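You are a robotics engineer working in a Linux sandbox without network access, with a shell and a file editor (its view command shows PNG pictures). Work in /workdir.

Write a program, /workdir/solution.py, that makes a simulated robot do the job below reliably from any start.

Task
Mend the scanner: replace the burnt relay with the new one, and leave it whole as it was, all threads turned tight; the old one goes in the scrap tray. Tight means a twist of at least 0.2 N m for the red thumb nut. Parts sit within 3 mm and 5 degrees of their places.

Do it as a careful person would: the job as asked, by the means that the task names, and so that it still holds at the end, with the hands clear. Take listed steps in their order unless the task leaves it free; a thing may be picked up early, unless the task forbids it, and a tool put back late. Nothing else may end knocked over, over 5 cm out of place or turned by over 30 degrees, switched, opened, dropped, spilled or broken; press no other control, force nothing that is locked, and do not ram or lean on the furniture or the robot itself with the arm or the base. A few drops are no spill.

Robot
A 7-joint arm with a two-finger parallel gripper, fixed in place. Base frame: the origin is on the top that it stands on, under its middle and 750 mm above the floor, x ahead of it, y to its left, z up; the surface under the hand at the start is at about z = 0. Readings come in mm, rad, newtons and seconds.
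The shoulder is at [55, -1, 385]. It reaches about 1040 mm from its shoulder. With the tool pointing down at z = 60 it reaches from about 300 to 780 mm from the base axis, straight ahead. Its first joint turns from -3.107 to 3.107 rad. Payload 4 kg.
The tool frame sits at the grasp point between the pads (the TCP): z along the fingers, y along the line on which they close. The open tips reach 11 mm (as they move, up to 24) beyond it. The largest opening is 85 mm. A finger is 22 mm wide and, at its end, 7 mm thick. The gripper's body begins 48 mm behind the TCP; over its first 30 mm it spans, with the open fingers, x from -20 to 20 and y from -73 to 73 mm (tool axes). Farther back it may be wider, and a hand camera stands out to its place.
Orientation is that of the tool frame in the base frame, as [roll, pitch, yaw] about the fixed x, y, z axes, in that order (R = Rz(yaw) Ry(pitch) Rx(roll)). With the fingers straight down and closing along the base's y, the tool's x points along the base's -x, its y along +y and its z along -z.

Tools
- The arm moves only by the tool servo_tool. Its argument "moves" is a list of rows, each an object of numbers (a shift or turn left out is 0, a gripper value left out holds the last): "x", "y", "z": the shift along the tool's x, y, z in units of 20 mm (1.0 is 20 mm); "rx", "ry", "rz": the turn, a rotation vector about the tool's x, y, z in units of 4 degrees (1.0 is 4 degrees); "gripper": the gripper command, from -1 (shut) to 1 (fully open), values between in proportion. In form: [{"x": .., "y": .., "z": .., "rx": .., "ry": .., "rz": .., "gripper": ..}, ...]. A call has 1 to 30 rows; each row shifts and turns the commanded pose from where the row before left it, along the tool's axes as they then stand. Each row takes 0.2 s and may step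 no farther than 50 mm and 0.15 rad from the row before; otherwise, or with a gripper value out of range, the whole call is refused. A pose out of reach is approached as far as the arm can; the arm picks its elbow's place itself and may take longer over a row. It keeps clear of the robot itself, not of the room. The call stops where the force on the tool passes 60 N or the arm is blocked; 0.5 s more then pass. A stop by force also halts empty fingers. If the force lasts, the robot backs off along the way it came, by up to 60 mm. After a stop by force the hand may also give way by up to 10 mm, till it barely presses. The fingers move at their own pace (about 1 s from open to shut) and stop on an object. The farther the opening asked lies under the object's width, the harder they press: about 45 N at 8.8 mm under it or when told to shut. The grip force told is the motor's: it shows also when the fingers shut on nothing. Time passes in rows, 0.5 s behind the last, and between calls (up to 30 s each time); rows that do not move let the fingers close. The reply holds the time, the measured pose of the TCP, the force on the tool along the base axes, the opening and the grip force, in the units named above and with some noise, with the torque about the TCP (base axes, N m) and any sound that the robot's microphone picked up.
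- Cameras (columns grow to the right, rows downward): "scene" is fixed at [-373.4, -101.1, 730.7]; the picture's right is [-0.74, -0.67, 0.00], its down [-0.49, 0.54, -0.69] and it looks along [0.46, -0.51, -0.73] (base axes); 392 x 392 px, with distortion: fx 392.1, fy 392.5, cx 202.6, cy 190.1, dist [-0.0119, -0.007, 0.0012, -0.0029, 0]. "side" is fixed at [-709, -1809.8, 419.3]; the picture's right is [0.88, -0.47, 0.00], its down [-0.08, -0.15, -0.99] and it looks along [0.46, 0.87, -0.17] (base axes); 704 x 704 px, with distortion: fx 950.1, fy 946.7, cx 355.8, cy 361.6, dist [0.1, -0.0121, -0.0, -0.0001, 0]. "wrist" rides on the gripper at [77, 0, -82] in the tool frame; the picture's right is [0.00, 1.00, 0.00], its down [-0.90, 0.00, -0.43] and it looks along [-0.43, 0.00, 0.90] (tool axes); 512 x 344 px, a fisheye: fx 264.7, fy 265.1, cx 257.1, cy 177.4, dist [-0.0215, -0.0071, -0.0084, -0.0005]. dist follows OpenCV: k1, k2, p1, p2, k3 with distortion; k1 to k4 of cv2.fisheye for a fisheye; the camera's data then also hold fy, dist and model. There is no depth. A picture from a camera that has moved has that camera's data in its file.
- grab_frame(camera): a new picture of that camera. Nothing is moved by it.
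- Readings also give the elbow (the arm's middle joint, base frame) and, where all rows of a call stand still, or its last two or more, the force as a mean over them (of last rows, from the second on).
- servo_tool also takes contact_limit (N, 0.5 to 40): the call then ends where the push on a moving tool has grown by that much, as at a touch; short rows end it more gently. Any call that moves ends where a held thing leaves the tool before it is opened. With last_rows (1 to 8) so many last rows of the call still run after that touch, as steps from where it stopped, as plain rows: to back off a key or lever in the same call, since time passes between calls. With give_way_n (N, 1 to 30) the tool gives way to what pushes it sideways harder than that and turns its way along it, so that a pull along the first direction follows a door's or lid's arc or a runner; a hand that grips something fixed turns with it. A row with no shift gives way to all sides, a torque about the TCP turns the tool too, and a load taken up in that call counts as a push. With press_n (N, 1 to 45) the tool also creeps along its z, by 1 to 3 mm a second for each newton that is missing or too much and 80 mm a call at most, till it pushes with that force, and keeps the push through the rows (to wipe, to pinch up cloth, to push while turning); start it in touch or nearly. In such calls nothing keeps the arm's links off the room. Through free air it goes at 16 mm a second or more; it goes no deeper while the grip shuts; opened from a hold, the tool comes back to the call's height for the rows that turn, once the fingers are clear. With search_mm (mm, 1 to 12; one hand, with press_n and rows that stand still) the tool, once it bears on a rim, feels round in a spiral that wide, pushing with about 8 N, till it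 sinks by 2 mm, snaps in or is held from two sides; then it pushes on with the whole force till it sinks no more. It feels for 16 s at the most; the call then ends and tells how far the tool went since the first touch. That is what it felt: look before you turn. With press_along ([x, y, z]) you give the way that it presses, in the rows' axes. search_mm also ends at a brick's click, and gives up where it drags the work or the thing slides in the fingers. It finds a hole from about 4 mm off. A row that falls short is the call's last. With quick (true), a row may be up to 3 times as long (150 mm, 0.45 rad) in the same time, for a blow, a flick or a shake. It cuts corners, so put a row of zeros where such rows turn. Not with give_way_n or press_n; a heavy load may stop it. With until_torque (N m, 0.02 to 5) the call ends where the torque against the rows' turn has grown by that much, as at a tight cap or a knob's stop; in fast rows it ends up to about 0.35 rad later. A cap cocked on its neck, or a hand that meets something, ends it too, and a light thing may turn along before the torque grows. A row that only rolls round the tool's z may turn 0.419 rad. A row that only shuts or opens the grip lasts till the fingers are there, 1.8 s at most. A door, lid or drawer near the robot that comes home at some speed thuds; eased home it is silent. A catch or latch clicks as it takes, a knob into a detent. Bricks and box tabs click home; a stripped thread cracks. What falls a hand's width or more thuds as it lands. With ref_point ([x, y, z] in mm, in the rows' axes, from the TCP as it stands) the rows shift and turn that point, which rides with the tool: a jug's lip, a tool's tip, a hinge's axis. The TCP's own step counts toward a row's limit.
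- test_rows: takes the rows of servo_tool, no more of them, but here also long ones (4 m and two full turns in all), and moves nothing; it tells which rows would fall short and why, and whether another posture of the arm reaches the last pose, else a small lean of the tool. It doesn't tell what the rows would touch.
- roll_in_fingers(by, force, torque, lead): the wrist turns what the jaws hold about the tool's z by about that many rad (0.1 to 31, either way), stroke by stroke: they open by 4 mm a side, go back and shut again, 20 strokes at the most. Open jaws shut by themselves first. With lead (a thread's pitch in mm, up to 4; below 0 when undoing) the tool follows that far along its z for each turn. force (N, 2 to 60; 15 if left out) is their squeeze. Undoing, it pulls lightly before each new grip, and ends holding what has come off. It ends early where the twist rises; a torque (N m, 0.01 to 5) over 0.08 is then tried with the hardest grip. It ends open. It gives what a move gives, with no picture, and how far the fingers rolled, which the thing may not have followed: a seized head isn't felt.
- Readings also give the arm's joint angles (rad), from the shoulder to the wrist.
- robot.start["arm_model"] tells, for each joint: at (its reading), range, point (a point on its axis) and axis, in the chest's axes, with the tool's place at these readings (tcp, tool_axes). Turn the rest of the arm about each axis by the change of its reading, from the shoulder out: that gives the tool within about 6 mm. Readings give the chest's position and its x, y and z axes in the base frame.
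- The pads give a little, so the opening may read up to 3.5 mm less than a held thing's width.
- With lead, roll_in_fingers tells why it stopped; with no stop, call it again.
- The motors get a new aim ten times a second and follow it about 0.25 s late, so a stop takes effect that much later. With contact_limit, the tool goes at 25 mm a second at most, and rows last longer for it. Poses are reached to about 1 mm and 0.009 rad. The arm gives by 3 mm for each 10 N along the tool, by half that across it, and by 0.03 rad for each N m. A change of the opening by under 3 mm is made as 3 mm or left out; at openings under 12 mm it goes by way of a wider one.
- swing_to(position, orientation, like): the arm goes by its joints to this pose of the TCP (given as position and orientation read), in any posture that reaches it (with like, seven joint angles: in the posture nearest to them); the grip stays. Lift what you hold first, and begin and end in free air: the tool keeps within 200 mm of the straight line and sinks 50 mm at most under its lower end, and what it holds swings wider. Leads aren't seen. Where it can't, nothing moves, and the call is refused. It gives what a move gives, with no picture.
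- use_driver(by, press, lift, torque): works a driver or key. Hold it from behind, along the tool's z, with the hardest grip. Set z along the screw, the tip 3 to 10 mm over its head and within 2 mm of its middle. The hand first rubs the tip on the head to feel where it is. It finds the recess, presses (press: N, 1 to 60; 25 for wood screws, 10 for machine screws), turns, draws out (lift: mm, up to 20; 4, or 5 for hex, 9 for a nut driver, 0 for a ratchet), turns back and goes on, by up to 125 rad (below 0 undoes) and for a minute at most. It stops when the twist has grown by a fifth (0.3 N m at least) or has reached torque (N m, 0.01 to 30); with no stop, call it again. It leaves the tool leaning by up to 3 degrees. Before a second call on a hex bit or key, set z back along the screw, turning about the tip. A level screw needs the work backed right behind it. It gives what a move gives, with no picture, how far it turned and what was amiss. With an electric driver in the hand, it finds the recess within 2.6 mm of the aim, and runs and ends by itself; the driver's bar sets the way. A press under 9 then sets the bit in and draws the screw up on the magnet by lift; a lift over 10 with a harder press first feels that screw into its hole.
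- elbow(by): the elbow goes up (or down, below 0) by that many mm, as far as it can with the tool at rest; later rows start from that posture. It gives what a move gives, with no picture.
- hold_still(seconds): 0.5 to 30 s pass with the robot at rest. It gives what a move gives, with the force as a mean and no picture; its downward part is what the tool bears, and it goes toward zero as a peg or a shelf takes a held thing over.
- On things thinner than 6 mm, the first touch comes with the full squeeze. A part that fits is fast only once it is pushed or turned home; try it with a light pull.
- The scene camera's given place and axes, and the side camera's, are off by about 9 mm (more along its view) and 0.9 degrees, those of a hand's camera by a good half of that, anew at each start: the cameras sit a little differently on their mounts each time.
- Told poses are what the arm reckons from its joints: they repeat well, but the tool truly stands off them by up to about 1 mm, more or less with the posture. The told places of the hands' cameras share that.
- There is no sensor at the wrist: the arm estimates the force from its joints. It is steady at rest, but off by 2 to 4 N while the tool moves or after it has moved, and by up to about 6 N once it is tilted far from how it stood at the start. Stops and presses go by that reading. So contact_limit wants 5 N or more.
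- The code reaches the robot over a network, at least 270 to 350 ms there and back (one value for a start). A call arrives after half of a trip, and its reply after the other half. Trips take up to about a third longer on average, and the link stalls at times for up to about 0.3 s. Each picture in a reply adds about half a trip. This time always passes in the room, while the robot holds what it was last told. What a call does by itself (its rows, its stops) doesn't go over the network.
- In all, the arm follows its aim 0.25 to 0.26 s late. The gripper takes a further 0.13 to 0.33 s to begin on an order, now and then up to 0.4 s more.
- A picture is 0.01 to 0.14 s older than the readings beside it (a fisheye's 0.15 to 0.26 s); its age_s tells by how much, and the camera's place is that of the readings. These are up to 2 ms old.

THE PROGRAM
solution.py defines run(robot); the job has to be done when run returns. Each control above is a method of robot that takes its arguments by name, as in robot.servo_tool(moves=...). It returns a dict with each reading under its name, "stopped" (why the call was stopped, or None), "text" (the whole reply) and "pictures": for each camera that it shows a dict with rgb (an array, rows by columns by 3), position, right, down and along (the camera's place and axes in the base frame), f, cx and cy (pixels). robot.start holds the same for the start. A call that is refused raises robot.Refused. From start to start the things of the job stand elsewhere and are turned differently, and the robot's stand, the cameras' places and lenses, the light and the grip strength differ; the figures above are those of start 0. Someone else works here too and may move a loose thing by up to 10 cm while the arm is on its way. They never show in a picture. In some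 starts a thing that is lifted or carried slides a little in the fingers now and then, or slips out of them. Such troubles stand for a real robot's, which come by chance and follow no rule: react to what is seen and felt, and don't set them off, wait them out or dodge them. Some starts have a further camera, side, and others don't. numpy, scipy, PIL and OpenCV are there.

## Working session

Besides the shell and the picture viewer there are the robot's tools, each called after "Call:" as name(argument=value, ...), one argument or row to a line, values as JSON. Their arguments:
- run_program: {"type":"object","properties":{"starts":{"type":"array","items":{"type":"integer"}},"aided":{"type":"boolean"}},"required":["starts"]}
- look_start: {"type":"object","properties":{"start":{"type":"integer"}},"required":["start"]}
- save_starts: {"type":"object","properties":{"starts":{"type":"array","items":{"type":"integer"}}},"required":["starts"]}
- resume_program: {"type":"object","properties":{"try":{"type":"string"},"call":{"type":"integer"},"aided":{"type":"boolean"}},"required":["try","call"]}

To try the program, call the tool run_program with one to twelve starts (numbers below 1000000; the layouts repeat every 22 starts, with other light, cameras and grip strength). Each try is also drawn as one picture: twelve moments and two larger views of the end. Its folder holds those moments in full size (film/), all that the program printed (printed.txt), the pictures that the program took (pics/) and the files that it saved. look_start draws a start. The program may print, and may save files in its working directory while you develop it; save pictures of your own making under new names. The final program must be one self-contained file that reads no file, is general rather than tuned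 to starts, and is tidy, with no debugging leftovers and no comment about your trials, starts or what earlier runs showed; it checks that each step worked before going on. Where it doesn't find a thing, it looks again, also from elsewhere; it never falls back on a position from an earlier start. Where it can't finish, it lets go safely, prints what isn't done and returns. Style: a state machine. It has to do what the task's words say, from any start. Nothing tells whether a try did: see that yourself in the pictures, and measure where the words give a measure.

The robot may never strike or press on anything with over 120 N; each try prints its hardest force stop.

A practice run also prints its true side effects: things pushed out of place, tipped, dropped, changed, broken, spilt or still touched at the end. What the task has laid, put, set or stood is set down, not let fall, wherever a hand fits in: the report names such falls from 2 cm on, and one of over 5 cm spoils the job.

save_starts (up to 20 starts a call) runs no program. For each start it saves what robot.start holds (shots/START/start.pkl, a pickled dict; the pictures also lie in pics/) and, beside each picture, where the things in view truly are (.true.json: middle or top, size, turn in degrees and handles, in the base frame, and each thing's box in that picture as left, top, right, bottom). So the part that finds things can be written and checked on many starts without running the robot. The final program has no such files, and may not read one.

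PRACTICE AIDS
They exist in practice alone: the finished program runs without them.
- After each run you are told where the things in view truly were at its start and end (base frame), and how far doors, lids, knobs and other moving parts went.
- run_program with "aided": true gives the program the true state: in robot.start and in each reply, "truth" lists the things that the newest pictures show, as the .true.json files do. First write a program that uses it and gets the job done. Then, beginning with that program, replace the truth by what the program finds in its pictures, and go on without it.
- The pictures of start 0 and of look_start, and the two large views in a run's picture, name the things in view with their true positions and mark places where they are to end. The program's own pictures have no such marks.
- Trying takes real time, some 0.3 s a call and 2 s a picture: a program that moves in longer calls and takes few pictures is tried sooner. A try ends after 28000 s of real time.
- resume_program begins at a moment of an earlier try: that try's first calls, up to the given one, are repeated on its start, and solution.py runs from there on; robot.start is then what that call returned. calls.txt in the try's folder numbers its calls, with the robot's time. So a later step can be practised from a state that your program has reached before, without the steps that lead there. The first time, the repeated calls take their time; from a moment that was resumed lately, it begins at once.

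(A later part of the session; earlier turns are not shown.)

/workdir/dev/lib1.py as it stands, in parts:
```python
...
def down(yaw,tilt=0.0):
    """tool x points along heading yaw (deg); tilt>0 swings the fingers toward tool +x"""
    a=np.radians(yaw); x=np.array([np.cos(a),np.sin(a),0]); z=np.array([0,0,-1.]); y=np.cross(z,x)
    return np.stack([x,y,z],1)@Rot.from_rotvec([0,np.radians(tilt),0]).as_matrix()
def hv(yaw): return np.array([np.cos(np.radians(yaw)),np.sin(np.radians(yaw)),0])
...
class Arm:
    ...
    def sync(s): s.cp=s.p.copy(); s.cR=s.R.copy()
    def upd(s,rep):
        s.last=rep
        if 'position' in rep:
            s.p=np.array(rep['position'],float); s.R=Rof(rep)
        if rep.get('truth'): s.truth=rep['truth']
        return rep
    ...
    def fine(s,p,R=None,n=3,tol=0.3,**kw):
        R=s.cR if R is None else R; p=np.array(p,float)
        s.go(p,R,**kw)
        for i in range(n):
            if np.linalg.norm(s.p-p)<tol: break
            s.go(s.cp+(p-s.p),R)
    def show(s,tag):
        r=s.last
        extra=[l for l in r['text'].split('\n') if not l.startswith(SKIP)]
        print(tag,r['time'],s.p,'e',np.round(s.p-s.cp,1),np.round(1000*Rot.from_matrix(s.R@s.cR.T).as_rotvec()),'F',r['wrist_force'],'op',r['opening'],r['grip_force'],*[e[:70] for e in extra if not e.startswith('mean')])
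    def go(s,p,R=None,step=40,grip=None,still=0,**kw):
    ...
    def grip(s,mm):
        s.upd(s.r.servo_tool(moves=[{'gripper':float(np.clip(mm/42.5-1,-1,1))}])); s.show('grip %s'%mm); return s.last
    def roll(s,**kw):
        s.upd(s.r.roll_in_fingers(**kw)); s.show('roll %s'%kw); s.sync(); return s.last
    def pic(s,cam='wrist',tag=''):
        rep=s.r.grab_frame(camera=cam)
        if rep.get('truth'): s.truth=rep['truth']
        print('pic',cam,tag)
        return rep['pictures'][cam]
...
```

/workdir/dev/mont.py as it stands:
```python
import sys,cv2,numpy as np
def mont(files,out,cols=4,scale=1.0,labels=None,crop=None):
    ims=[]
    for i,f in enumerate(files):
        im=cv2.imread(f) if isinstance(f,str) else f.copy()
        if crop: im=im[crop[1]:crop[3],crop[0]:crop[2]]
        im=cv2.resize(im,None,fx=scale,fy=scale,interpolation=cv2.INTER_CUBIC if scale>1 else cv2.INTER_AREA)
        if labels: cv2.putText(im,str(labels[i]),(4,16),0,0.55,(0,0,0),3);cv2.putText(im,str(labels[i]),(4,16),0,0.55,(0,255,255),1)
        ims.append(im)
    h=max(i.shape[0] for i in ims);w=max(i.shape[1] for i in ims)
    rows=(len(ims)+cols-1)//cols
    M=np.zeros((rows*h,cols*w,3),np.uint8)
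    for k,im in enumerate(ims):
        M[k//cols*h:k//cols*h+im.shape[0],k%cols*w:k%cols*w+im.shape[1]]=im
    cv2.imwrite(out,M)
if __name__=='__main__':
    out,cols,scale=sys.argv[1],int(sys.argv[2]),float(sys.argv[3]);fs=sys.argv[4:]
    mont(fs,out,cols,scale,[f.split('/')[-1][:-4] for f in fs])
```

```bash
cd /workdir; d=runs/$(ls runs | tail -1); cat $d/printed.txt | cut -c1-720 | head -32; tail -1 $d/calls.txt; cd $d/pics; python3 /workdir/dev/mont.py /tmp/a.png 4 0.9 $(ls *wrist.png | tail -n +2)
```

```text
go 523.0 [410.5 304.4  67.6] e [-0.2 -0.8  4.4] [0. 0. 0.] F [-2.6, 0.7, 0.5] op 28.1 47.5 stopped in row 4: the force on the tool changed by as much as was aske
search 533.0 [406.8 303.9  60.8] e [-3.7 -0.5 -6.8] [ 21. -37.   2.] F [-2.4, -0.1, 2.2] op 28.1 47.8 the tool went since the first touch: [-3.6, -1.0, -6.7] heard: snap stopped in row 3: it sank and bears again, or is held from two sides; 
['mean force: [-0.78, -0.49, 9.75]', 'the tool went since the first touch: [-3.6, -1.0, -6.7]', 'heard: snap', 'stopped in row 3: it sank and bears again, or is held from two sides; the commanded pose is now the measured one'] ['stopped', 'text', 'mean force', "joints allow a turn about the tool's z of", 'the tool went since the first touch', 'chest position', 'chest axes', 'heard', 'stopped in row 3', 'truth', 'pictures']
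pic wrist 
grip 42 535.3 [406.7 303.9  60.7] e [-0.1  0.  -0.1] [-2. -1.  2.] F [-2.4, 0.3, 0.8] op 41.5 0.1
go 536.7 [410.8 305.1 140.3] e [ 0.2 -0.1  0.3] [ 1. -2. -1.] F [-1.0, 1.2, 0.1] op 41.5 0.0
pic wrist inserted
[{'name': 'new relay', 'centre': [410.0, 305.0, 39.0], 'size': [16.0, 28.0, 31.0], 'yaw': -146.0, 'tilt': 3, 'foot_top_z': [23.0, 55.0]}]
go 538.4 [410.5 305.5 160.4] e [-0.1  0.3  0.4] [ 0. -2.  1.] F [-0.3, 0.2, -0.3] op 41.5 0.1
go 543.9 [537.8  89.  140.5] e [0.3 0.4 0.5] [ 1. -2. -1.] F [-1.2, 0.3, 0.9] op 37.7 0.1
go 545.4 [537.8  88.5  25.4] e [ 0.3 -0.1 -1. ] [1. 1. 1.] F [-2.2, 1.3, 0.4] op 37.7 0.0
grip 0 547.5 [537.6  88.4  25.9] e [ 0.1 -0.2 -0.5] [ 3. -0.  2.] F [-1.9, 1.2, 2.2] op 22.0 48.1
pic wrist bar
go 549.9 [537.7  88.5 150. ] e [ 0.2 -0.1  0. ] [ 1. -2.  2.] F [0.1, 1.2, -0.4] op 22.0 47.8
go 552.2 [396.  295.2 148.8] e [ 0.4  0.  -1.2] [-3. -2.  1.] F [-0.7, 0.4, -1.1] op 22.0 48.0
go 553.3 [396.1 295.6 135.4] e [ 0.5  0.4 -1. ] [-1. -1.  2.] F [-0.8, -0.7, 0.9] op 22.0 47.8
go 554.4 [395.7 295.3 136.5] e [ 0.6  0.5 -0.9] [-1. -1.  2.] F [-1.1, 0.4, -0.7] op 22.0 47.7
pic wrist 
go 556.8 [396.  295.2 122.1] e [ 0.4  0.  44.1] [-3.  2. -0.] F [-1.3, 0.4, -0.4] op 22.0 47.5 stopped in row 5: the force on the tool changed by as much as was aske
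search 564.4 [394.9 295.7  82.7] e [ -1.1   0.5 -39.4] [  2. -13.  -0.] F [-1.9, 0.4, 0.4] op 22.0 47.8 the tool went since the first touch: [-1.0, 0.5, -30.4] stopped in row 3: it sank and bears again, or is held from two sides; 
['mean force: [-2.03, -0.12, 4.82]', 'the tool went since the first touch: [-1.0, 0.5, -30.4]', 'stopped in row 3: it sank and bears again, or is held from two sides; the commanded pose is now the measured one'] ['stopped', 'text', 'mean force', "joints allow a turn about the tool's z of", 'the tool went since the first touch', 'chest position', 'chest axes', 'stopped in row 3', 'truth', 'pictures']
go 565.8 [395.  295.9  82.7] e [0.1 0.2 4.7] [-0.  0.  2.] F [-0.8, 1.2, -0.7] op 22.0 47.9 stopped in row 1: the force on the tool changed by as much as was aske
pic wrist 
grip 38 567.9 [394.8 295.7  82.7] e [-0.2 -0.2  0. ] [0. 0. 0.] F [-1.7, 0.3, 1.4] op 38.0 0.0
go 569.3 [394.7 295.1 159.9] e [-0.3 -0.8 -0.1] [ 0. -0. -2.] F [0.0, 0.8, 1.3] op 38.0 0.0
go 571.2 [487.2 122.6 139.7] e [-1.  -0.8 -0.3] [ 4.  4. -1.] F [-1.7, 0.2, 0.3] op 38.0 0.0
go 572.7 [487.9 122.7  29.1] e [-0.3 -0.7 -0.6] [ 1.  4. -3.] F [-0.6, 0.0, 0.9] op 38.0 0.1
grip 0 574.3 [487.5 122.6  29.4] e [-0.7 -0.8 -0.3] [ 1.  4. -3.] F [-0.9, 0.9, 0.7] op 22.0 48.6
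pic wrist driver
go 576.7 [487.1 122.8 150.1] e [-1.1 -0.6  0.1] [-0.  3. -3.] F [-0.4, 1.0, -0.6] op 22.0 48.3
go 578.6 [394.8 294.9 149.5] e [-0.8 -0.3 -0.5] [-1. -1.  5.] F [-0.7, -0.1, 0.0] op 22.0 47.5
go 579.7 [394.9 294.5 139.7] e [-0.7 -0.7  0. ] [ 0.  0. -3.] F [-1.1, 1.0, 0.3] op 22.0 48.0
237 631.5 s grab_frame
```

```bash
cd /workdir; sed -i "s/'F',r\['wrist_force'\],/'F',r['wrist_force'],'T',r['torque'],/" dev/lib1.py; cat > dev/e9.py <<'E'
def run(robot):
    a=Arm(robot)
    c=np.array([395.6,295.2,0]); yaw=33.6; u=hv(yaw); v=hv(yaw+90)
    def search(f,mm,n=3):
        r=a.upd(robot.servo_tool(moves=[{}]*n,press_n=f,search_mm=mm)); a.show('search'); a.sync()
    a.grip(30); a.go(c+Z*160)
    for i,(p,n) in enumerate(((np.array([336.7,63.8,0]),c-88*u),(np.array([383.4,13.5,0]),c+88*u))):
        az=np.degrees(np.arctan2(n[1],n[0]-60))
        a.go(a.cp*[1,1,0]+Z*160); a.go(p+Z*160,down(az+100),grip=42); a.fine(p+Z*26,n=1); a.grip(18); a.pic()
        a.go(p+Z*160); a.go(n+Z*160,down(az+150)); a.fine(n+Z*136,n=2); a.pic()
        a.go(n+Z*120,contact_limit=5,step=3); a.pic()
        if a.p[2]>131: search(6,3); a.pic()
        if i==0:
          for k in range(9):
            R=a.cR; done=False
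            for j in range(3):
                a.upd(robot.servo_tool(moves=[{'rz':6,'z':1/15/20}]*4,until_torque=0.3)); a.cR=a.cR@Rot.from_rotvec([0,0,np.radians(96)]).as_matrix(); a.cp=a.cp-Z*4/15; a.show('cw')
                if a.last['stopped']: done=True; break
            if done: break
            a.upd(robot.servo_tool(moves=[{'gripper':38/42.5-1}]+[{'rz':-6}]*12+[{'gripper':18/42.5-1}])); a.cR=R; a.show('back')
          a.sync(); a.pic()
          for j in range(6): a.go(a.cp,Rot.from_rotvec(-Z*0.01).as_matrix()@a.cR)
          a.grip(40)
        else:
          a.roll(by=6.28,force=20,torque=0.35,lead=1.0); a.pic(); print(a.last['text'])
          for k in range(5):
            a.go(a.cp,down(az+150),grip=38)
            a.upd(robot.servo_tool(moves=[{'gripper':18/42.5-1}]+[{'rz':6,'z':1/15/20}]*13+[{'gripper':38/42.5-1}],until_torque=0.3));a.show('cw'); a.sync()
          a.roll(by=12,force=20,torque=0.35,lead=1.0); a.pic(); print(a.last['text'])
    a.go(a.cp+Z*50); a.pic()
E
cat dev/lib1.py dev/e9.py > solution.py
```

```text
(no output)
```

Call:
resume_program(
  try="011_start2",
  call=237,
  aided=true,
)

```text
start 2: the program ran to its end; ended at 991 s after 90 calls; force stops 1, the hardest at 60 N; side effects: none; picture: runs/012_start2/film.png
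truly, at the start (base frame, mm): relay scanner middle [395.0, 295.0, 54.0], turned 34.0 degrees; orange hold-down bar middle [395.0, 295.0, 63.0], turned 34.0 degrees; driver board middle [395.0, 295.0, 81.0], turned 34.0 degrees; shield plate middle [396.0, 295.0, 101.0], turned 34.0 degrees; blue relay middle [351.0, 265.0, 39.0], turned 34.0 degrees; blue relay middle [380.0, 285.0, 39.0], turned 34.0 degrees; new relay middle [602.0, 211.0, 8.0], turned 76.0 degrees; blue relay middle [440.0, 325.0, 39.0], turned 34.0 degrees; red thumb nut middle [322.0, 246.0, 103.0], turned 34.0 degrees; red thumb nut middle [469.0, 343.0, 103.0], turned 34.0 degrees; burnt relay middle [410.0, 305.0, 39.0], turned 34.0 degrees; scrap tray top [569.0, 505.0, 4.0], turned 60.0 degrees; scanner leaflet middle [248.0, 437.0, 133.0], turned 45.0 degrees
truly, at the end (base frame, mm): relay scanner middle [396.0, 295.0, 54.0], turned 34.0 degrees; orange hold-down bar middle [536.0, 88.0, 8.0], turned 49.0 degrees; driver board middle [489.0, 123.0, 10.0], turned 45.0 degrees; shield plate middle [428.0, 169.0, 10.0], turned 45.0 degrees; blue relay middle [351.0, 265.0, 39.0], turned 34.0 degrees; blue relay middle [380.0, 235.0, 36.0], turned -57.0 degrees; new relay middle [411.0, 304.0, 39.0], turned -148.0 degrees; blue relay middle [440.0, 325.0, 39.0], turned 34.0 degrees; red thumb nut middle [322.0, 246.0, 103.0], turned 84.0 degrees; red thumb nut middle [469.0, 343.0, 103.0], turned 60.0 degrees; burnt relay middle [570.0, 506.0, 20.0], turned -120.0 degrees; scrap tray top [569.0, 505.0, 4.0], turned 60.0 degrees; relay holder middle [612.0, 351.0, 8.0], turned 56.0 degrees; scanner leaflet middle [248.0, 437.0, 133.0], turned 45.0 degrees; scrap tray middle [569.0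, 505.0, 15.0], turned 60.0 degrees; yellow patch lead middle [737.0, 585.0, 3.0]
.5] [-1.  3. -3.] F [-0.9, 0.1, -0.1] T [0.02, -0.23, 0.06] op 36.8 0.0 stops so far: 1, the hardest at 60 N
cw 857.1 [467.9 344.4 125.7] e [ 0.6  0.9 -1.4] [ -3.   1. 831.] F [-0.4, 0.0, 0.0] T [-0.11, -0.11, -0.05] op 38.0 0.2 stops so far: 1, the hardest at 60 N
go 867.2 [467.5 344.2 126.3] e [-0.4 -0.2  0.6] [-4.  1.  8.] F [-1.2, 0.2, -0.6] T [0.14, -0.13, 0.06] op 38.0 0.1 stops so far: 1, the hardest at 60 N
cw 874.1 [467.3 344.1 124.4] e [-0.6 -0.3 -1.3] [ -2.   1. 838.] F [-0.1, 0.6, 0.2] T [-0.04, -0.02, -0.05] op 38.0 0.1 stops so far: 1, the hardest at 60 N
go 884.3 [467.2 344.4 124.2] e [-0.1  0.3 -0.2] [-0. -0.  4.] F [-0.4, 0.1, 0.5] T [0.02, 0.03, -0.14] op 38.0 0.0 stops so far: 1, the hardest at 60 N
cw 893.8 [467.4 344.1 123.4] e [ 0.1  0.  -1. ] [  0.   3. 840.] F [-0.6, -0.2, 0.9] T [0.13, -0.06, 0.0] op 38.0 0.0 stops so far: 1, the hardest at 60 N
go 904.0 [467.6 343.9 123.2] e [ 0.2 -0.2 -0.2] [-2. -0.  6.] F [-0.7, 0.3, -0.2] T [-0.08, -0.24, -0.18] op 38.0 0.2 stops so far: 1, the hardest at 60 N
cw 914.6 [467.4 344.1 121.7] e [ 0.   0.  -1.7] [  2.   4. 847.] F [-0.7, 0.4, 0.4] T [0.0, -0.11, -0.04] op 38.0 0.1 stops so far: 1, the hardest at 60 N
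go 924.7 [467.  343.6 121.4] e [-0.4 -0.5 -0.3] [-4. -1.  4.] F [-0.4, -1.2, 0.2] T [0.24, 0.07, -0.02] op 38.0 0.1 stops so far: 1, the hardest at 60 N
cw 932.8 [467.6 344.6 120.7] e [ 0.2  0.5 -1. ] [ -4.   2. 835.] F [0.0, -0.6, 0.2] T [0.14, 0.02, -0.15] op 38.0 0.1 stops so far: 1, the hardest at 60 N
roll {'by': 12, 'force': 20, 'torque': 0.35, 'lead': 1.0} 988.3 [467.1 344.4 118.8] e [-0.5 -0.2 -1.9] [ -5.   2. 813.] F [0.4, 0.1, 0.0] T [0.11, 0.09, -0.07] op 37.7 0.1 stops so far: 1, the hardest at 60 N fingers rolled: 9.634 strokes: 5 stopped: the twist at the wrist rose to the torque asked for
pic wrist 
time: 988.3
position: [467.1, 344.4, 118.8]
orientation: [-3.141, -0.009, -1.318]
wrist_force: [0.4, 0.1, 0.0]
mean force: [0.23, 0.46, 0.52]
torque: [0.11, 0.09, -0.07]
opening: 37.7
grip_force: 0.1
joint angles: [1.082, 0.948, 0.667, 1.545, -0.686, 0.899, -1.496]
elbow: [228.1, 301.1, 627.1]
chest position: [0.1, -0.0, 384.9]
chest axes: [[1.0, 0.0, 0.0], [0.0, 1.0, 0.0], [0.0, 0.0, 1.0]]
stops so far: 1, the hardest at 60 N
fingers rolled: 9.634
strokes: 5
stopped: the twist at the wrist rose to the torque asked for
go 990.1 [467.2 344.7 168.8] e [0.1 0.3 0. ] [0. 0. 0.] F [-0.4, -0.1, -1.0] T [0.06, -0.16, -0.14] op 37.7 0.1 stops so far: 1, the hardest at 60 N
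pic wrist
```

```bash
cd /workdir; d=runs/$(ls runs | tail -1); cat $d/printed.txt | cut -c1-260 | head -72; tail -1 $d/calls.txt; cd $d/pics; python3 /workdir/dev/mont.py /tmp/a.png 4 0.9 $(ls *wrist.png | tail -n +2)
```

```text
grip 30 651.5 [383.3 301.2  53.2] e [ 0.5  0.  -0.3] [-0. -9.  0.] F [-0.7, 0.3, 0.2] T [-0.03, -0.05, 0.0] op 29.9 0.1 stops so far: 1, the hardest at 60 N
go 653.1 [395.4 295.2 160.1] e [-0.2  0.   0.1] [ 2. -3.  1.] F [-0.7, 1.7, -0.1] T [-0.18, 0.05, 0.04] op 29.9 0.0 stops so far: 1, the hardest at 60 N
go 654.3 [395.6 295.3 160.3] e [0.  0.1 0.3] [ 2. -3.  1.] F [-1.0, 1.6, -0.1] T [-0.15, 0.01, 0.06] op 29.9 0.1 stops so far: 1, the hardest at 60 N
go 658.6 [337.5  63.5 159.4] e [ 0.8 -0.3 -0.6] [ 2. -4.  4.] F [-0.4, 0.8, 1.2] T [0.0, -0.12, -0.05] op 42.0 0.0 stops so far: 1, the hardest at 60 N
go 661.3 [338.   63.1  25. ] e [ 1.3 -0.7 -1. ] [ 0. -3.  4.] F [-1.6, 0.6, 0.8] T [-0.06, -0.22, 0.06] op 42.0 0.2 stops so far: 1, the hardest at 60 N
go 662.4 [337.   64.   26.1] e [ 1.6 -0.5 -0.9] [ 0. -3.  4.] F [-1.1, -0.4, 0.9] T [0.1, -0.19, 0.05] op 42.0 0.1 stops so far: 1, the hardest at 60 N
grip 18 664.7 [336.9  64.   26.6] e [ 1.5 -0.5 -0.4] [ 0. -3.  4.] F [-1.1, 0.3, 0.5] T [0.02, -0.17, 0.06] op 26.7 37.0 stops so far: 1, the hardest at 60 N
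pic wrist 
go 667.4 [337.9  62.3 159.3] e [ 1.2 -1.5 -0.7] [ 0. -3.  4.] F [-0.3, -0.1, -0.2] T [0.09, -0.02, 0.04] op 26.7 37.2 stops so far: 1, the hardest at 60 N
go 669.6 [322.1 246.4 159.5] e [-0.2 -0.1 -0.5] [ -1. -10.   3.] F [-1.2, 1.4, -0.9] T [-0.02, -0.25, 0.03] op 26.7 36.4 stops so far: 1, the hardest at 60 N
go 670.7 [322.6 245.5 135.8] e [ 0.3 -1.  -0.2] [ 2. -9.  3.] F [-1.3, 0.5, 0.5] T [0.03, -0.12, -0.04] op 26.7 37.0 stops so far: 1, the hardest at 60 N
go 671.8 [322.4 246.3 135.3] e [ 0.4 -1.2 -0.9] [ 2. -9.  2.] F [-0.8, -0.4, 0.3] T [0.16, -0.06, -0.02] op 26.7 37.2 stops so far: 1, the hardest at 60 N
go 672.9 [322.6 246.2 136.2] e [ 0.7 -1.5 -0.7] [ 2. -9.  2.] F [-0.5, -0.3, 0.8] T [0.13, -0.02, 0.0] op 26.7 37.6 stops so far: 1, the hardest at 60 N
pic wrist 
go 675.0 [322.1 245.7 132.2] e [-0.2 -0.8 12.2] [ 2. -9.  2.] F [-1.1, 0.3, 0.5] T [0.03, -0.05, -0.04] op 26.7 36.8 stops so far: 1, the hardest at 60 N stopped in row 4: the force on the tool changed by as much as was aske
pic wrist 
search 693.6 [321.5 246.  125.7] e [-0.6  0.3 -6.5] [ 3. -7. -4.] F [-3.2, -0.9, 8.7] T [0.18, 0.02, 0.09] op 26.7 35.4 the tool went since the first touch: [-0.2, -0.1, -1.3] stops so far: 1, the hardest at 60 N
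pic wrist 
cw 696.2 [321.  245.4 125. ] e [-0.5 -0.6 -0.4] [-1.  7.  0.] F [-3.5, 1.0, 8.1] T [-0.19, 0.06, -0.06] op 26.7 36.7 stops so far: 1, the hardest at 60 N
cw 698.1 [320.2 245.7 124.3] e [-1.3 -0.3 -0.9] [-2.  5.  2.] F [-4.4, -0.1, 7.5] T [0.04, 0.04, 0.04] op 26.7 36.3 stops so far: 1, the hardest at 60 N
cw 700.1 [320.7 246.1 123.9] e [-0.8  0.1 -1. ] [0. 8. 3.] F [-4.7, 1.6, 6.0] T [0.01, -0.13, 0.04] op 26.7 35.6 stops so far: 1, the hardest at 60 N
back 707.5 [322.3 246.1 122.1] e [ 0.8  0.1 -2.8] [ 1. -1. -3.] F [-1.1, 2.4, 2.5] T [0.12, -0.09, 0.02] op 25.5 28.1 stops so far: 1, the hardest at 60 N
cw 709.5 [321.2 244.2 121.4] e [-0.3 -1.8 -3.2] [-7.  7. -7.] F [-3.4, -1.6, 1.9] T [-0.05, 0.01, -0.1] op 24.9 26.4 stops so far: 1, the hardest at 60 N
cw 711.5 [319.5 245.9 121.1] e [-2.  -0.1 -3.3] [-8. 10. -5.] F [-6.1, 1.6, 1.1] T [-0.15, -0.01, -0.02] op 24.9 25.4 stops so far: 1, the hardest at 60 N
cw 713.5 [321.3 247.4 120.9] e [-0.2  1.4 -3.2] [ 1.  7. -6.] F [-4.8, 3.9, 0.0] T [-0.21, 0.06, 0.02] op 24.9 25.6 stops so far: 1, the hardest at 60 N
back 719.7 [321.9 246.  120.1] e [ 0.4  0.  -4. ] [1. 0. 2.] F [-0.2, 2.4, 1.0] T [0.02, -0.02, -0.13] op 26.4 34.9 stops so far: 1, the hardest at 60 N
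cw 722.8 [321.2 245.  119.8] e [-0.3 -1.  -4. ] [-7.  6. -7.] F [-3.9, -0.3, 2.1] T [0.05, -0.05, 0.01] op 26.4 35.5 stops so far: 1, the hardest at 60 N
cw 725.0 [320.1 245.7 119.3] e [-1.4 -0.3 -4.3] [-2.  8. -3.] F [-7.4, 0.9, 2.4] T [-0.04, -0.08, 0.03] op 26.4 35.2 stops so far: 1, the hardest at 60 N
cw 727.1 [321.1 246.7 119.1] e [-0.4  0.7 -4.2] [-2.  9. -2.] F [-4.3, 1.3, 1.2] T [0.17, 0.15, 0.05] op 26.4 35.4 stops so far: 1, the hardest at 60 N
back 734.1 [322.  246.  119.3] e [ 0.5  0.  -4. ] [ 2. -3. -5.] F [-0.9, 3.9, 0.9] T [-0.17, -0.17, -0.07] op 26.1 28.8 stops so far: 1, the hardest at 60 N
cw 736.2 [321.2 244.9 118.7] e [-0.3 -1.1 -4.3] [-7.  6. -5.] F [-3.8, 0.1, 1.5] T [0.02, 0.18, -0.05] op 26.1 28.1 stops so far: 1, the hardest at 60 N
cw 738.1 [320.3 245.8 118.2] e [-1.2 -0.2 -4.6] [-0.  7. -3.] F [-6.0, 0.8, 0.2] T [-0.07, -0.16, 0.1] op 25.5 27.0 stops so far: 1, the hardest at 60 N
cw 740.6 [321.  245.3 117.6] e [-0.5 -0.7 -4.9] [ 2.  4. -5.] F [-3.9, -0.4, 0.7] T [0.15, -0.08, -0.07] op 24.9 27.8 stops so far: 1, the hardest at 60 N
back 746.6 [322.1 245.9 118.5] e [ 0.6 -0.1 -4. ] [ 2. -3.  0.] F [-1.6, 2.4, 0.3] T [0.22, -0.2, -0.16] op 26.4 34.7 stops so far: 1, the hardest at 60 N
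cw 748.7 [321.1 245.  117.8] e [-0.4 -1.  -4.4] [-6. 10. -4.] F [-2.7, 0.5, 1.7] T [-0.26, 0.24, -0.1] op 26.4 34.7 stops so far: 1, the hardest at 60 N
cw 751.1 [320.  245.9 117.6] e [-1.5 -0.1 -4.4] [-6.  8. -4.] F [-7.2, 1.2, 1.1] T [0.01, -0.09, 0.04] op 26.4 34.5 stops so far: 1, the hardest at 60 N
cw 753.2 [321.  246.6 117.1] e [-0.5  0.6 -4.6] [4. 8. 0.] F [-5.8, 1.2, 0.3] T [0.08, -0.06, -0.17] op 26.4 34.3 stops so far: 1, the hardest at 60 N
back 759.8 [322.5 246.  116.6] e [ 1.   0.  -5.1] [ 3.  1. -3.] F [-0.4, 4.2, 0.9] T [-0.02, -0.12, -0.09] op 26.1 36.9 stops so far: 1, the hardest at 60 N
cw 762.4 [321.1 244.5 116.3] e [-0.4 -1.5 -5.1] [-6.  7. -5.] F [-4.0, -2.3, 2.3] T [0.18, -0.12, -0.04] op 26.1 36.8 stops so far: 1, the hardest at 60 N
cw 764.4 [319.8 245.8 115.6] e [-1.7 -0.2 -5.6] [-2.  7. -5.] F [-8.2, -1.5, 1.0] T [0.3, -0.2, 0.09] op 26.1 28.8 stops so far: 1, the hardest at 60 N
cw 766.4 [321.1 246.9 115.5] e [-0.4  0.9 -5.4] [ 2.  4. -4.] F [-4.6, 0.9, -0.1] T [0.12, 0.07, -0.02] op 26.1 28.4 stops so far: 1, the hardest at 60 N
back 772.4 [322.  246.1 115.7] e [ 0.5  0.1 -5.2] [-0.  1. -3.] F [-1.9, 2.0, -0.2] T [0.16, -0.29, -0.1] op 25.5 32.0 stops so far: 1, the hardest at 60 N
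cw 774.4 [321.3 244.1 115.3] e [-0.2 -1.9 -5.3] [-11.  10.  -7.] F [-1.7, -1.0, 1.0] T [-0.11, 0.19, 0.04] op 24.9 28.8 stops so far: 1, the hardest at 60 N
cw 776.4 [319.5 245.8 114.9] e [-2.  -0.2 -5.5] [-3. 10. -3.] F [-7.1, -0.4, 2.1] T [0.22, 0.01, -0.14] op 24.9 28.9 stops so far: 1, the hardest at 60 N
cw 778.4 [321.  247.3 114.8] e [-0.5  1.3 -5.3] [-3. 11.  0.] F [-4.2, 0.8, 0.1] T [0.14, 0.1, -0.07] op 24.9 27.9 stops so far: 1, the hardest at 60 N
back 785.5 [322.4 246.  114.7] e [ 0.9  0.  -5.4] [2. 3. 0.] F [-1.8, 1.2, 0.5] T [0.29, -0.07, -0.05] op 26.4 36.4 stops so far: 1, the hardest at 60 N
cw 787.5 [321.4 244.3 114.3] e [-0.1 -1.7 -5.5] [-11.  11.  -7.] F [-3.6, -1.5, 1.9] T [-0.12, 0.05, 0.02] op 26.4 35.8 stops so far: 1, the hardest at 60 N
cw 789.3 [322.4 246.9 114.2] e [ 0.9  0.9 -5.4] [ -4.  -5. 543.] F [-1.6, 0.7, 0.1] T [0.12, -0.3, -0.11] op 25.5 33.6 stops so far: 1, the hardest at 60 N stopped in row 4: the torque grew by the amount asked; the commanded p
pic wrist 
go 790.9 [322.5 246.9 114.2] e [0.1 0.  0. ] [-0.  2. 10.] F [1.0, -0.3, 0.0] T [0.19, -0.24, 0.14] op 25.5 28.0 stops so far: 1, the hardest at 60 N
go 792.0 [322.5 246.9 114.2] e [0.1 0.  0. ] [ 3.  2. 10.] F [1.0, -1.0, 0.5] T [0.26, -0.24, 0.2] op 25.5 27.5 stops so far: 1, the hardest at 60 N
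go 793.1 [322.5 246.9 114.2] e [0.1 0.  0. ] [3. 2. 9.] F [1.5, -1.0, 0.8] T [0.31, -0.13, 0.25] op 26.1 28.3 stops so far: 1, the hardest at 60 N
go 794.2 [322.5 246.9 114.2] e [0.1 0.  0. ] [ 3.  2. 17.] F [1.4, -0.8, 0.8] T [0.31, -0.14, 0.17] op 26.1 28.1 stops so far: 1, the hardest at 60 N
go 795.3 [322.5 246.8 114.2] e [ 0.1 -0.1  0. ] [ 3.  2. 19.] F [1.2, -0.8, 0.2] T [0.23, -0.16, 0.13] op 26.1 28.4 stops so far: 1, the hardest at 60 N
go 796.4 [322.5 246.8 114.2] e [ 0.1 -0.1  0. ] [ 2.  1. 11.] F [2.2, -1.1, 0.6] T [0.2, -0.03, 0.22] op 26.1 28.1 stops so far: 1, the hardest at 60 N
grip 40 797.8 [321.4 246.9 114.2] e [-1.  0.  0.] [ 4. -0.  1.] F [-0.8, 1.0, 1.1] T [0.03, -0.13, -0.09] op 40.9 0.1 stops so far: 1, the hardest at 60 N
go 799.2 [321.9 246.7 160.3] e [-0.5 -0.2  0.3] [-1.  5.  3.] F [-1.1, -0.2, 0.2] T [0.02, -0.29, -0.02] op 40.9 0.0 stops so far: 1, the hardest at 60 N
go 803.3 [384.   13.1 159.9] e [ 0.6 -0.4 -0.1] [2. 8. 4.] F [-1.0, 0.8, 0.1] T [-0.13, -0.18, -0.09] op 40.9 0.1 stops so far: 1, the hardest at 60 N
go 805.2 [382.6  13.1  25.9] e [-0.8 -0.4 -0.1] [0. 9. 0.] F [-1.1, -0.4, -0.8] T [-0.07, -0.33, 0.05] op 40.9 0.0 stops so far: 1, the hardest at 60 N
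go 806.2 [384.4  13.8  25.6] e [ 0.2 -0.1 -0.5] [-1.  7.  0.] F [-1.5, 0.2, 0.4] T [-0.11, -0.39, 0.11] op 40.9 0.1 stops so far: 1, the hardest at 60 N
grip 18 807.9 [384.3  13.7  25.5] e [ 0.1 -0.2 -0.6] [-1.  7.  9.] F [-1.6, 0.3, -0.2] T [-0.13, -0.4, 0.12] op 24.9 29.6 stops so far: 1, the hardest at 60 N
pic wrist 
go 810.2 [384.2  13.1 160.1] e [ 0.8 -0.4  0.1] [-1.  7. 11.] F [-1.6, 1.3, -0.2] T [-0.12, -0.2, 0.0] op 24.9 29.1 stops so far: 1, the hardest at 60 N
go 813.7 [469.5 343.7 159.1] e [ 0.6 -0.2 -0.9] [-2.  3.  6.] F [-1.4, -0.1, 0.9] T [0.17, -0.17, -0.06] op 24.9 29.8 stops so far: 1, the hardest at 60 N
go 815.5 [468.2 344.6 134.6] e [-0.7  0.7 -1.4] [-4.  2.  6.] F [-0.5, -0.9, 0.6] T [0.26, -0.01, -0.03] op 24.9 29.5 stops so far: 1, the hardest at 60 N
go 816.6 [469.  344.4 136.1] e [-0.6  1.2 -1.3] [-2.  3.  6.] F [-1.4, 0.6, 1.7] T [0.02, -0.19, -0.06] op 24.9 29.1 stops so far: 1, the hardest at 60 N
go 817.7 [469.1 343.3 135.7] e [-0.4  0.6 -1.6] [-2.  3.  6.] F [-2.1, 0.6, -0.5] T [0.04, -0.27, -0.06] op 24.9 28.9 stops so far: 1, the hardest at 60 N
pic wrist 
go 820.1 [468.2 343.6 127.4] e [-0.7 -0.3  7.4] [-2.  3.  6.] F [-1.8, 0.5, -0.7] T [0.06, -0.19, -0.1] op 24.4 28.9 stops so far: 1, the hardest at 60 N stopped in row 5: the force on the tool changed by as much as was aske
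pic wrist 
roll {'by': 6.28, 'force': 20, 'torque': 0.35, 'lead': 1.0} 844.2 [467.3 343.5 127.1] e [-0.9 -0.1 -0.3] [   -7.    -3. -3136.] F [0.1, 0.5, 0.8] T [0.04, -0.12, -0.11] op 36.8 0.1 stops so far: 1, the hardest at 60 N fingers rolled: 6.283 strokes: 3
pic wrist 
327 990.5 s grab_frame
```

```bash
cd /workdir; ls; ls dev runs; cat dev/lib1.py; cat dev/cam.py
```

```text
dev
pics
runs
shots
solution.py
start0
dev:
cam.py
crop.py
e1.py
e2.py
e3.py
e4.py
e5.py
e6.py
e7.py
e8.py
e9.py
lib0.py
lib1.py
mont.py
summ.py

runs:
003_start13
004_start2
005_start2
006_start2
007_start2
008_start2
009_start2
010_start2
011_start2
012_start2
import numpy as np, cv2, pickle, json
from scipy.spatial.transform import Rotation as Rot
np.set_printoptions(precision=2,suppress=True,linewidth=160)
def Rof(r): return Rot.from_euler('xyz',r['orientation']).as_matrix()
def down(yaw,tilt=0.0):
    """tool x points along heading yaw (deg); tilt>0 swings the fingers toward tool +x"""
    a=np.radians(yaw); x=np.array([np.cos(a),np.sin(a),0]); z=np.array([0,0,-1.]); y=np.cross(z,x)
    return np.stack([x,y,z],1)@Rot.from_rotvec([0,np.radians(tilt),0]).as_matrix()
def hv(yaw): return np.array([np.cos(np.radians(yaw)),np.sin(np.radians(yaw)),0])
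Z=np.array([0,0,1.])
SKIP=('time','position','orientation','wrist_force','torque','opening','grip_force','joint angles','elbow','chest','joints allow')
class Arm:
    def __init__(s,robot):
        s.r=robot; s.truth=[]; s.upd(robot.start); s.sync()
    def sync(s): s.cp=s.p.copy(); s.cR=s.R.copy()
    def upd(s,rep):
        s.last=rep
        if 'position' in rep:
            s.p=np.array(rep['position'],float); s.R=Rof(rep)
        if rep.get('truth'): s.truth=rep['truth']
        return rep
    def rows(s,p,R,step=40,ang=0.13,grip=None):
        p=np.array(p,float)
        def split(p,R):
            ax=np.cross([0,0,-1.],R[:,2]); n=np.linalg.norm(ax)
            sw=ax/max(n,1e-9)*np.arctan2(n,-R[2,2])
            x=Rot.from_rotvec(-sw).apply(R[:,0]); az=np.arctan2(p[1],p[0]-60)
            return sw,az+(np.arctan2(x[1],x[0])-az+np.pi)%(2*np.pi)-np.pi
        s0,h0=split(s.cp,s.cR); s1,h1=split(p,R)
        q7=s.last['joint angles'][6]; az=np.arctan2(s.cp[1],s.cp[0]-60)
        if abs(h0-az-q7)>np.pi: h0-=np.sign(h0-az-q7)*2*np.pi
        n=max(1,int(np.ceil(max(np.linalg.norm(p-s.cp)/step,(abs(h1-h0)+np.linalg.norm(s1-s0))/ang))))
        out=[]; Ri=s.cR
        for i in range(1,n+1):
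            f=i/n
            Rn=Rot.from_rotvec(s0+(s1-s0)*f).as_matrix()@down(np.degrees(h0+(h1-h0)*f))
            t=Ri.T@(p-s.cp)/n/20; w=Rot.from_matrix(Ri.T@Rn).as_rotvec()/np.radians(4); Ri=Rn
            row=dict(x=t[0],y=t[1],z=t[2],rx=w[0],ry=w[1],rz=w[2])
            if grip is not None: row['gripper']=grip/42.5-1
            out.append({k:float(v) for k,v in row.items()})
        return out
    def fine(s,p,R=None,n=3,tol=0.3,**kw):
        R=s.cR if R is None else R; p=np.array(p,float)
        s.go(p,R,**kw)
        for i in range(n):
            if np.linalg.norm(s.p-p)<tol: break
            s.go(s.cp+(p-s.p),R)
    def show(s,tag):
        r=s.last
        extra=[l for l in r['text'].split('\n') if not l.startswith(SKIP)]
        print(tag,r['time'],s.p,'e',np.round(s.p-s.cp,1),np.round(1000*Rot.from_matrix(s.R@s.cR.T).as_rotvec()),'F',r['wrist_force'],'T',r['torque'],'op',r['opening'],r['grip_force'],*[e[:70] for e in extra if not e.startswith('mean')])
    def go(s,p,R=None,step=40,grip=None,still=0,**kw):
        R=s.cR if R is None else R
        rows=s.rows(p,R,step,grip=grip)+[{}]*still
        while rows:
            s.upd(s.r.servo_tool(moves=rows[:30],**kw)); rows=rows[30:]
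            if s.last['stopped'] or 'out of reach' in s.last['text']: break
        s.cp=np.array(p,float); s.cR=R
        s.show('go')
        if s.last['stopped'] or 'press_n' in kw: s.sync()
        if 'out of reach' in s.last['text']: raise RuntimeError('reach')
        return s.last
    def grip(s,mm):
        s.upd(s.r.servo_tool(moves=[{'gripper':float(np.clip(mm/42.5-1,-1,1))}])); s.show('grip %s'%mm); return s.last
    def roll(s,**kw):
        s.upd(s.r.roll_in_fingers(**kw)); s.show('roll %s'%kw); s.sync(); return s.last
    def pic(s,cam='wrist',tag=''):
        rep=s.r.grab_frame(camera=cam)
        if rep.get('truth'): s.truth=rep['truth']
        print('pic',cam,tag)
        return rep['pictures'][cam]
    def thing(s,name):
        return [x for x in s.truth if x['name']==name and 'centre' in x]
import numpy as np, cv2, json, pickle, glob
def project(pic,P):
    P=np.asarray(P,float); sh=P.shape[:-1]
    M=np.stack([pic['right'],pic['down'],pic['along']]); q=(P.reshape(-1,3)-pic['position'])@M.T
    d=np.asarray(pic['dist'],float)
    if pic['model']=='fisheye':
        r=np.hypot(q[:,0],q[:,1])+1e-9; t=np.arctan2(r,q[:,2]); t2=t*t
        k=t*(1+t2*(d[0]+t2*(d[1]+t2*(d[2]+t2*d[3]))))/r; x=q[:,0]*k;y=q[:,1]*k
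        bad=t>1.3
    else:
        a=q[:,0]/q[:,2];b=q[:,1]/q[:,2];r2=a*a+b*b;k=1+r2*(d[0]+r2*(d[1]+r2*d[4]))
        x=a*k+2*d[2]*a*b+d[3]*(r2+2*a*a);y=b*k+d[2]*(r2+2*b*b)+2*d[3]*a*b
        bad=(q[:,2]<=0)|(r2>1.5)
    uv=np.stack([x*pic['f']+pic['cx'],y*pic['fy']+pic['cy']],1); uv[bad]=-1000
    return uv.reshape(*sh,2)
def load(path):
    p=json.load(open(path+'.json'))
    for k in ('position','right','down','along','dist'): p[k]=np.array(p[k],float)
    p['rgb']=cv2.imread(path+'.png')[:,:,::-1].copy(); return p
def ortho(pic,c,yaw,w,h,res,z=0):
    a=np.radians(yaw); ex=np.array([np.cos(a),np.sin(a),0]); ey=np.array([-np.sin(a),np.cos(a),0])
    xs=np.arange(-w/2,w/2,res); ys=np.arange(h/2,-h/2,-res)
    P=np.array([c[0],c[1],z])+xs[None,:,None]*ex+ys[:,None,None]*ey
    uv=project(pic,P).astype(np.float32)
    return cv2.remap(pic['rgb'],uv[...,0],uv[...,1],cv2.INTER_CUBIC)
def truth(s):
    th={}
    for f in glob.glob(f'/workdir/shots/{s}/pics/*.true.json'):
        for t in json.load(open(f))['things']:
            if 'centre' in t or t['name'] not in th: th[t['name']]=t
    return th
```

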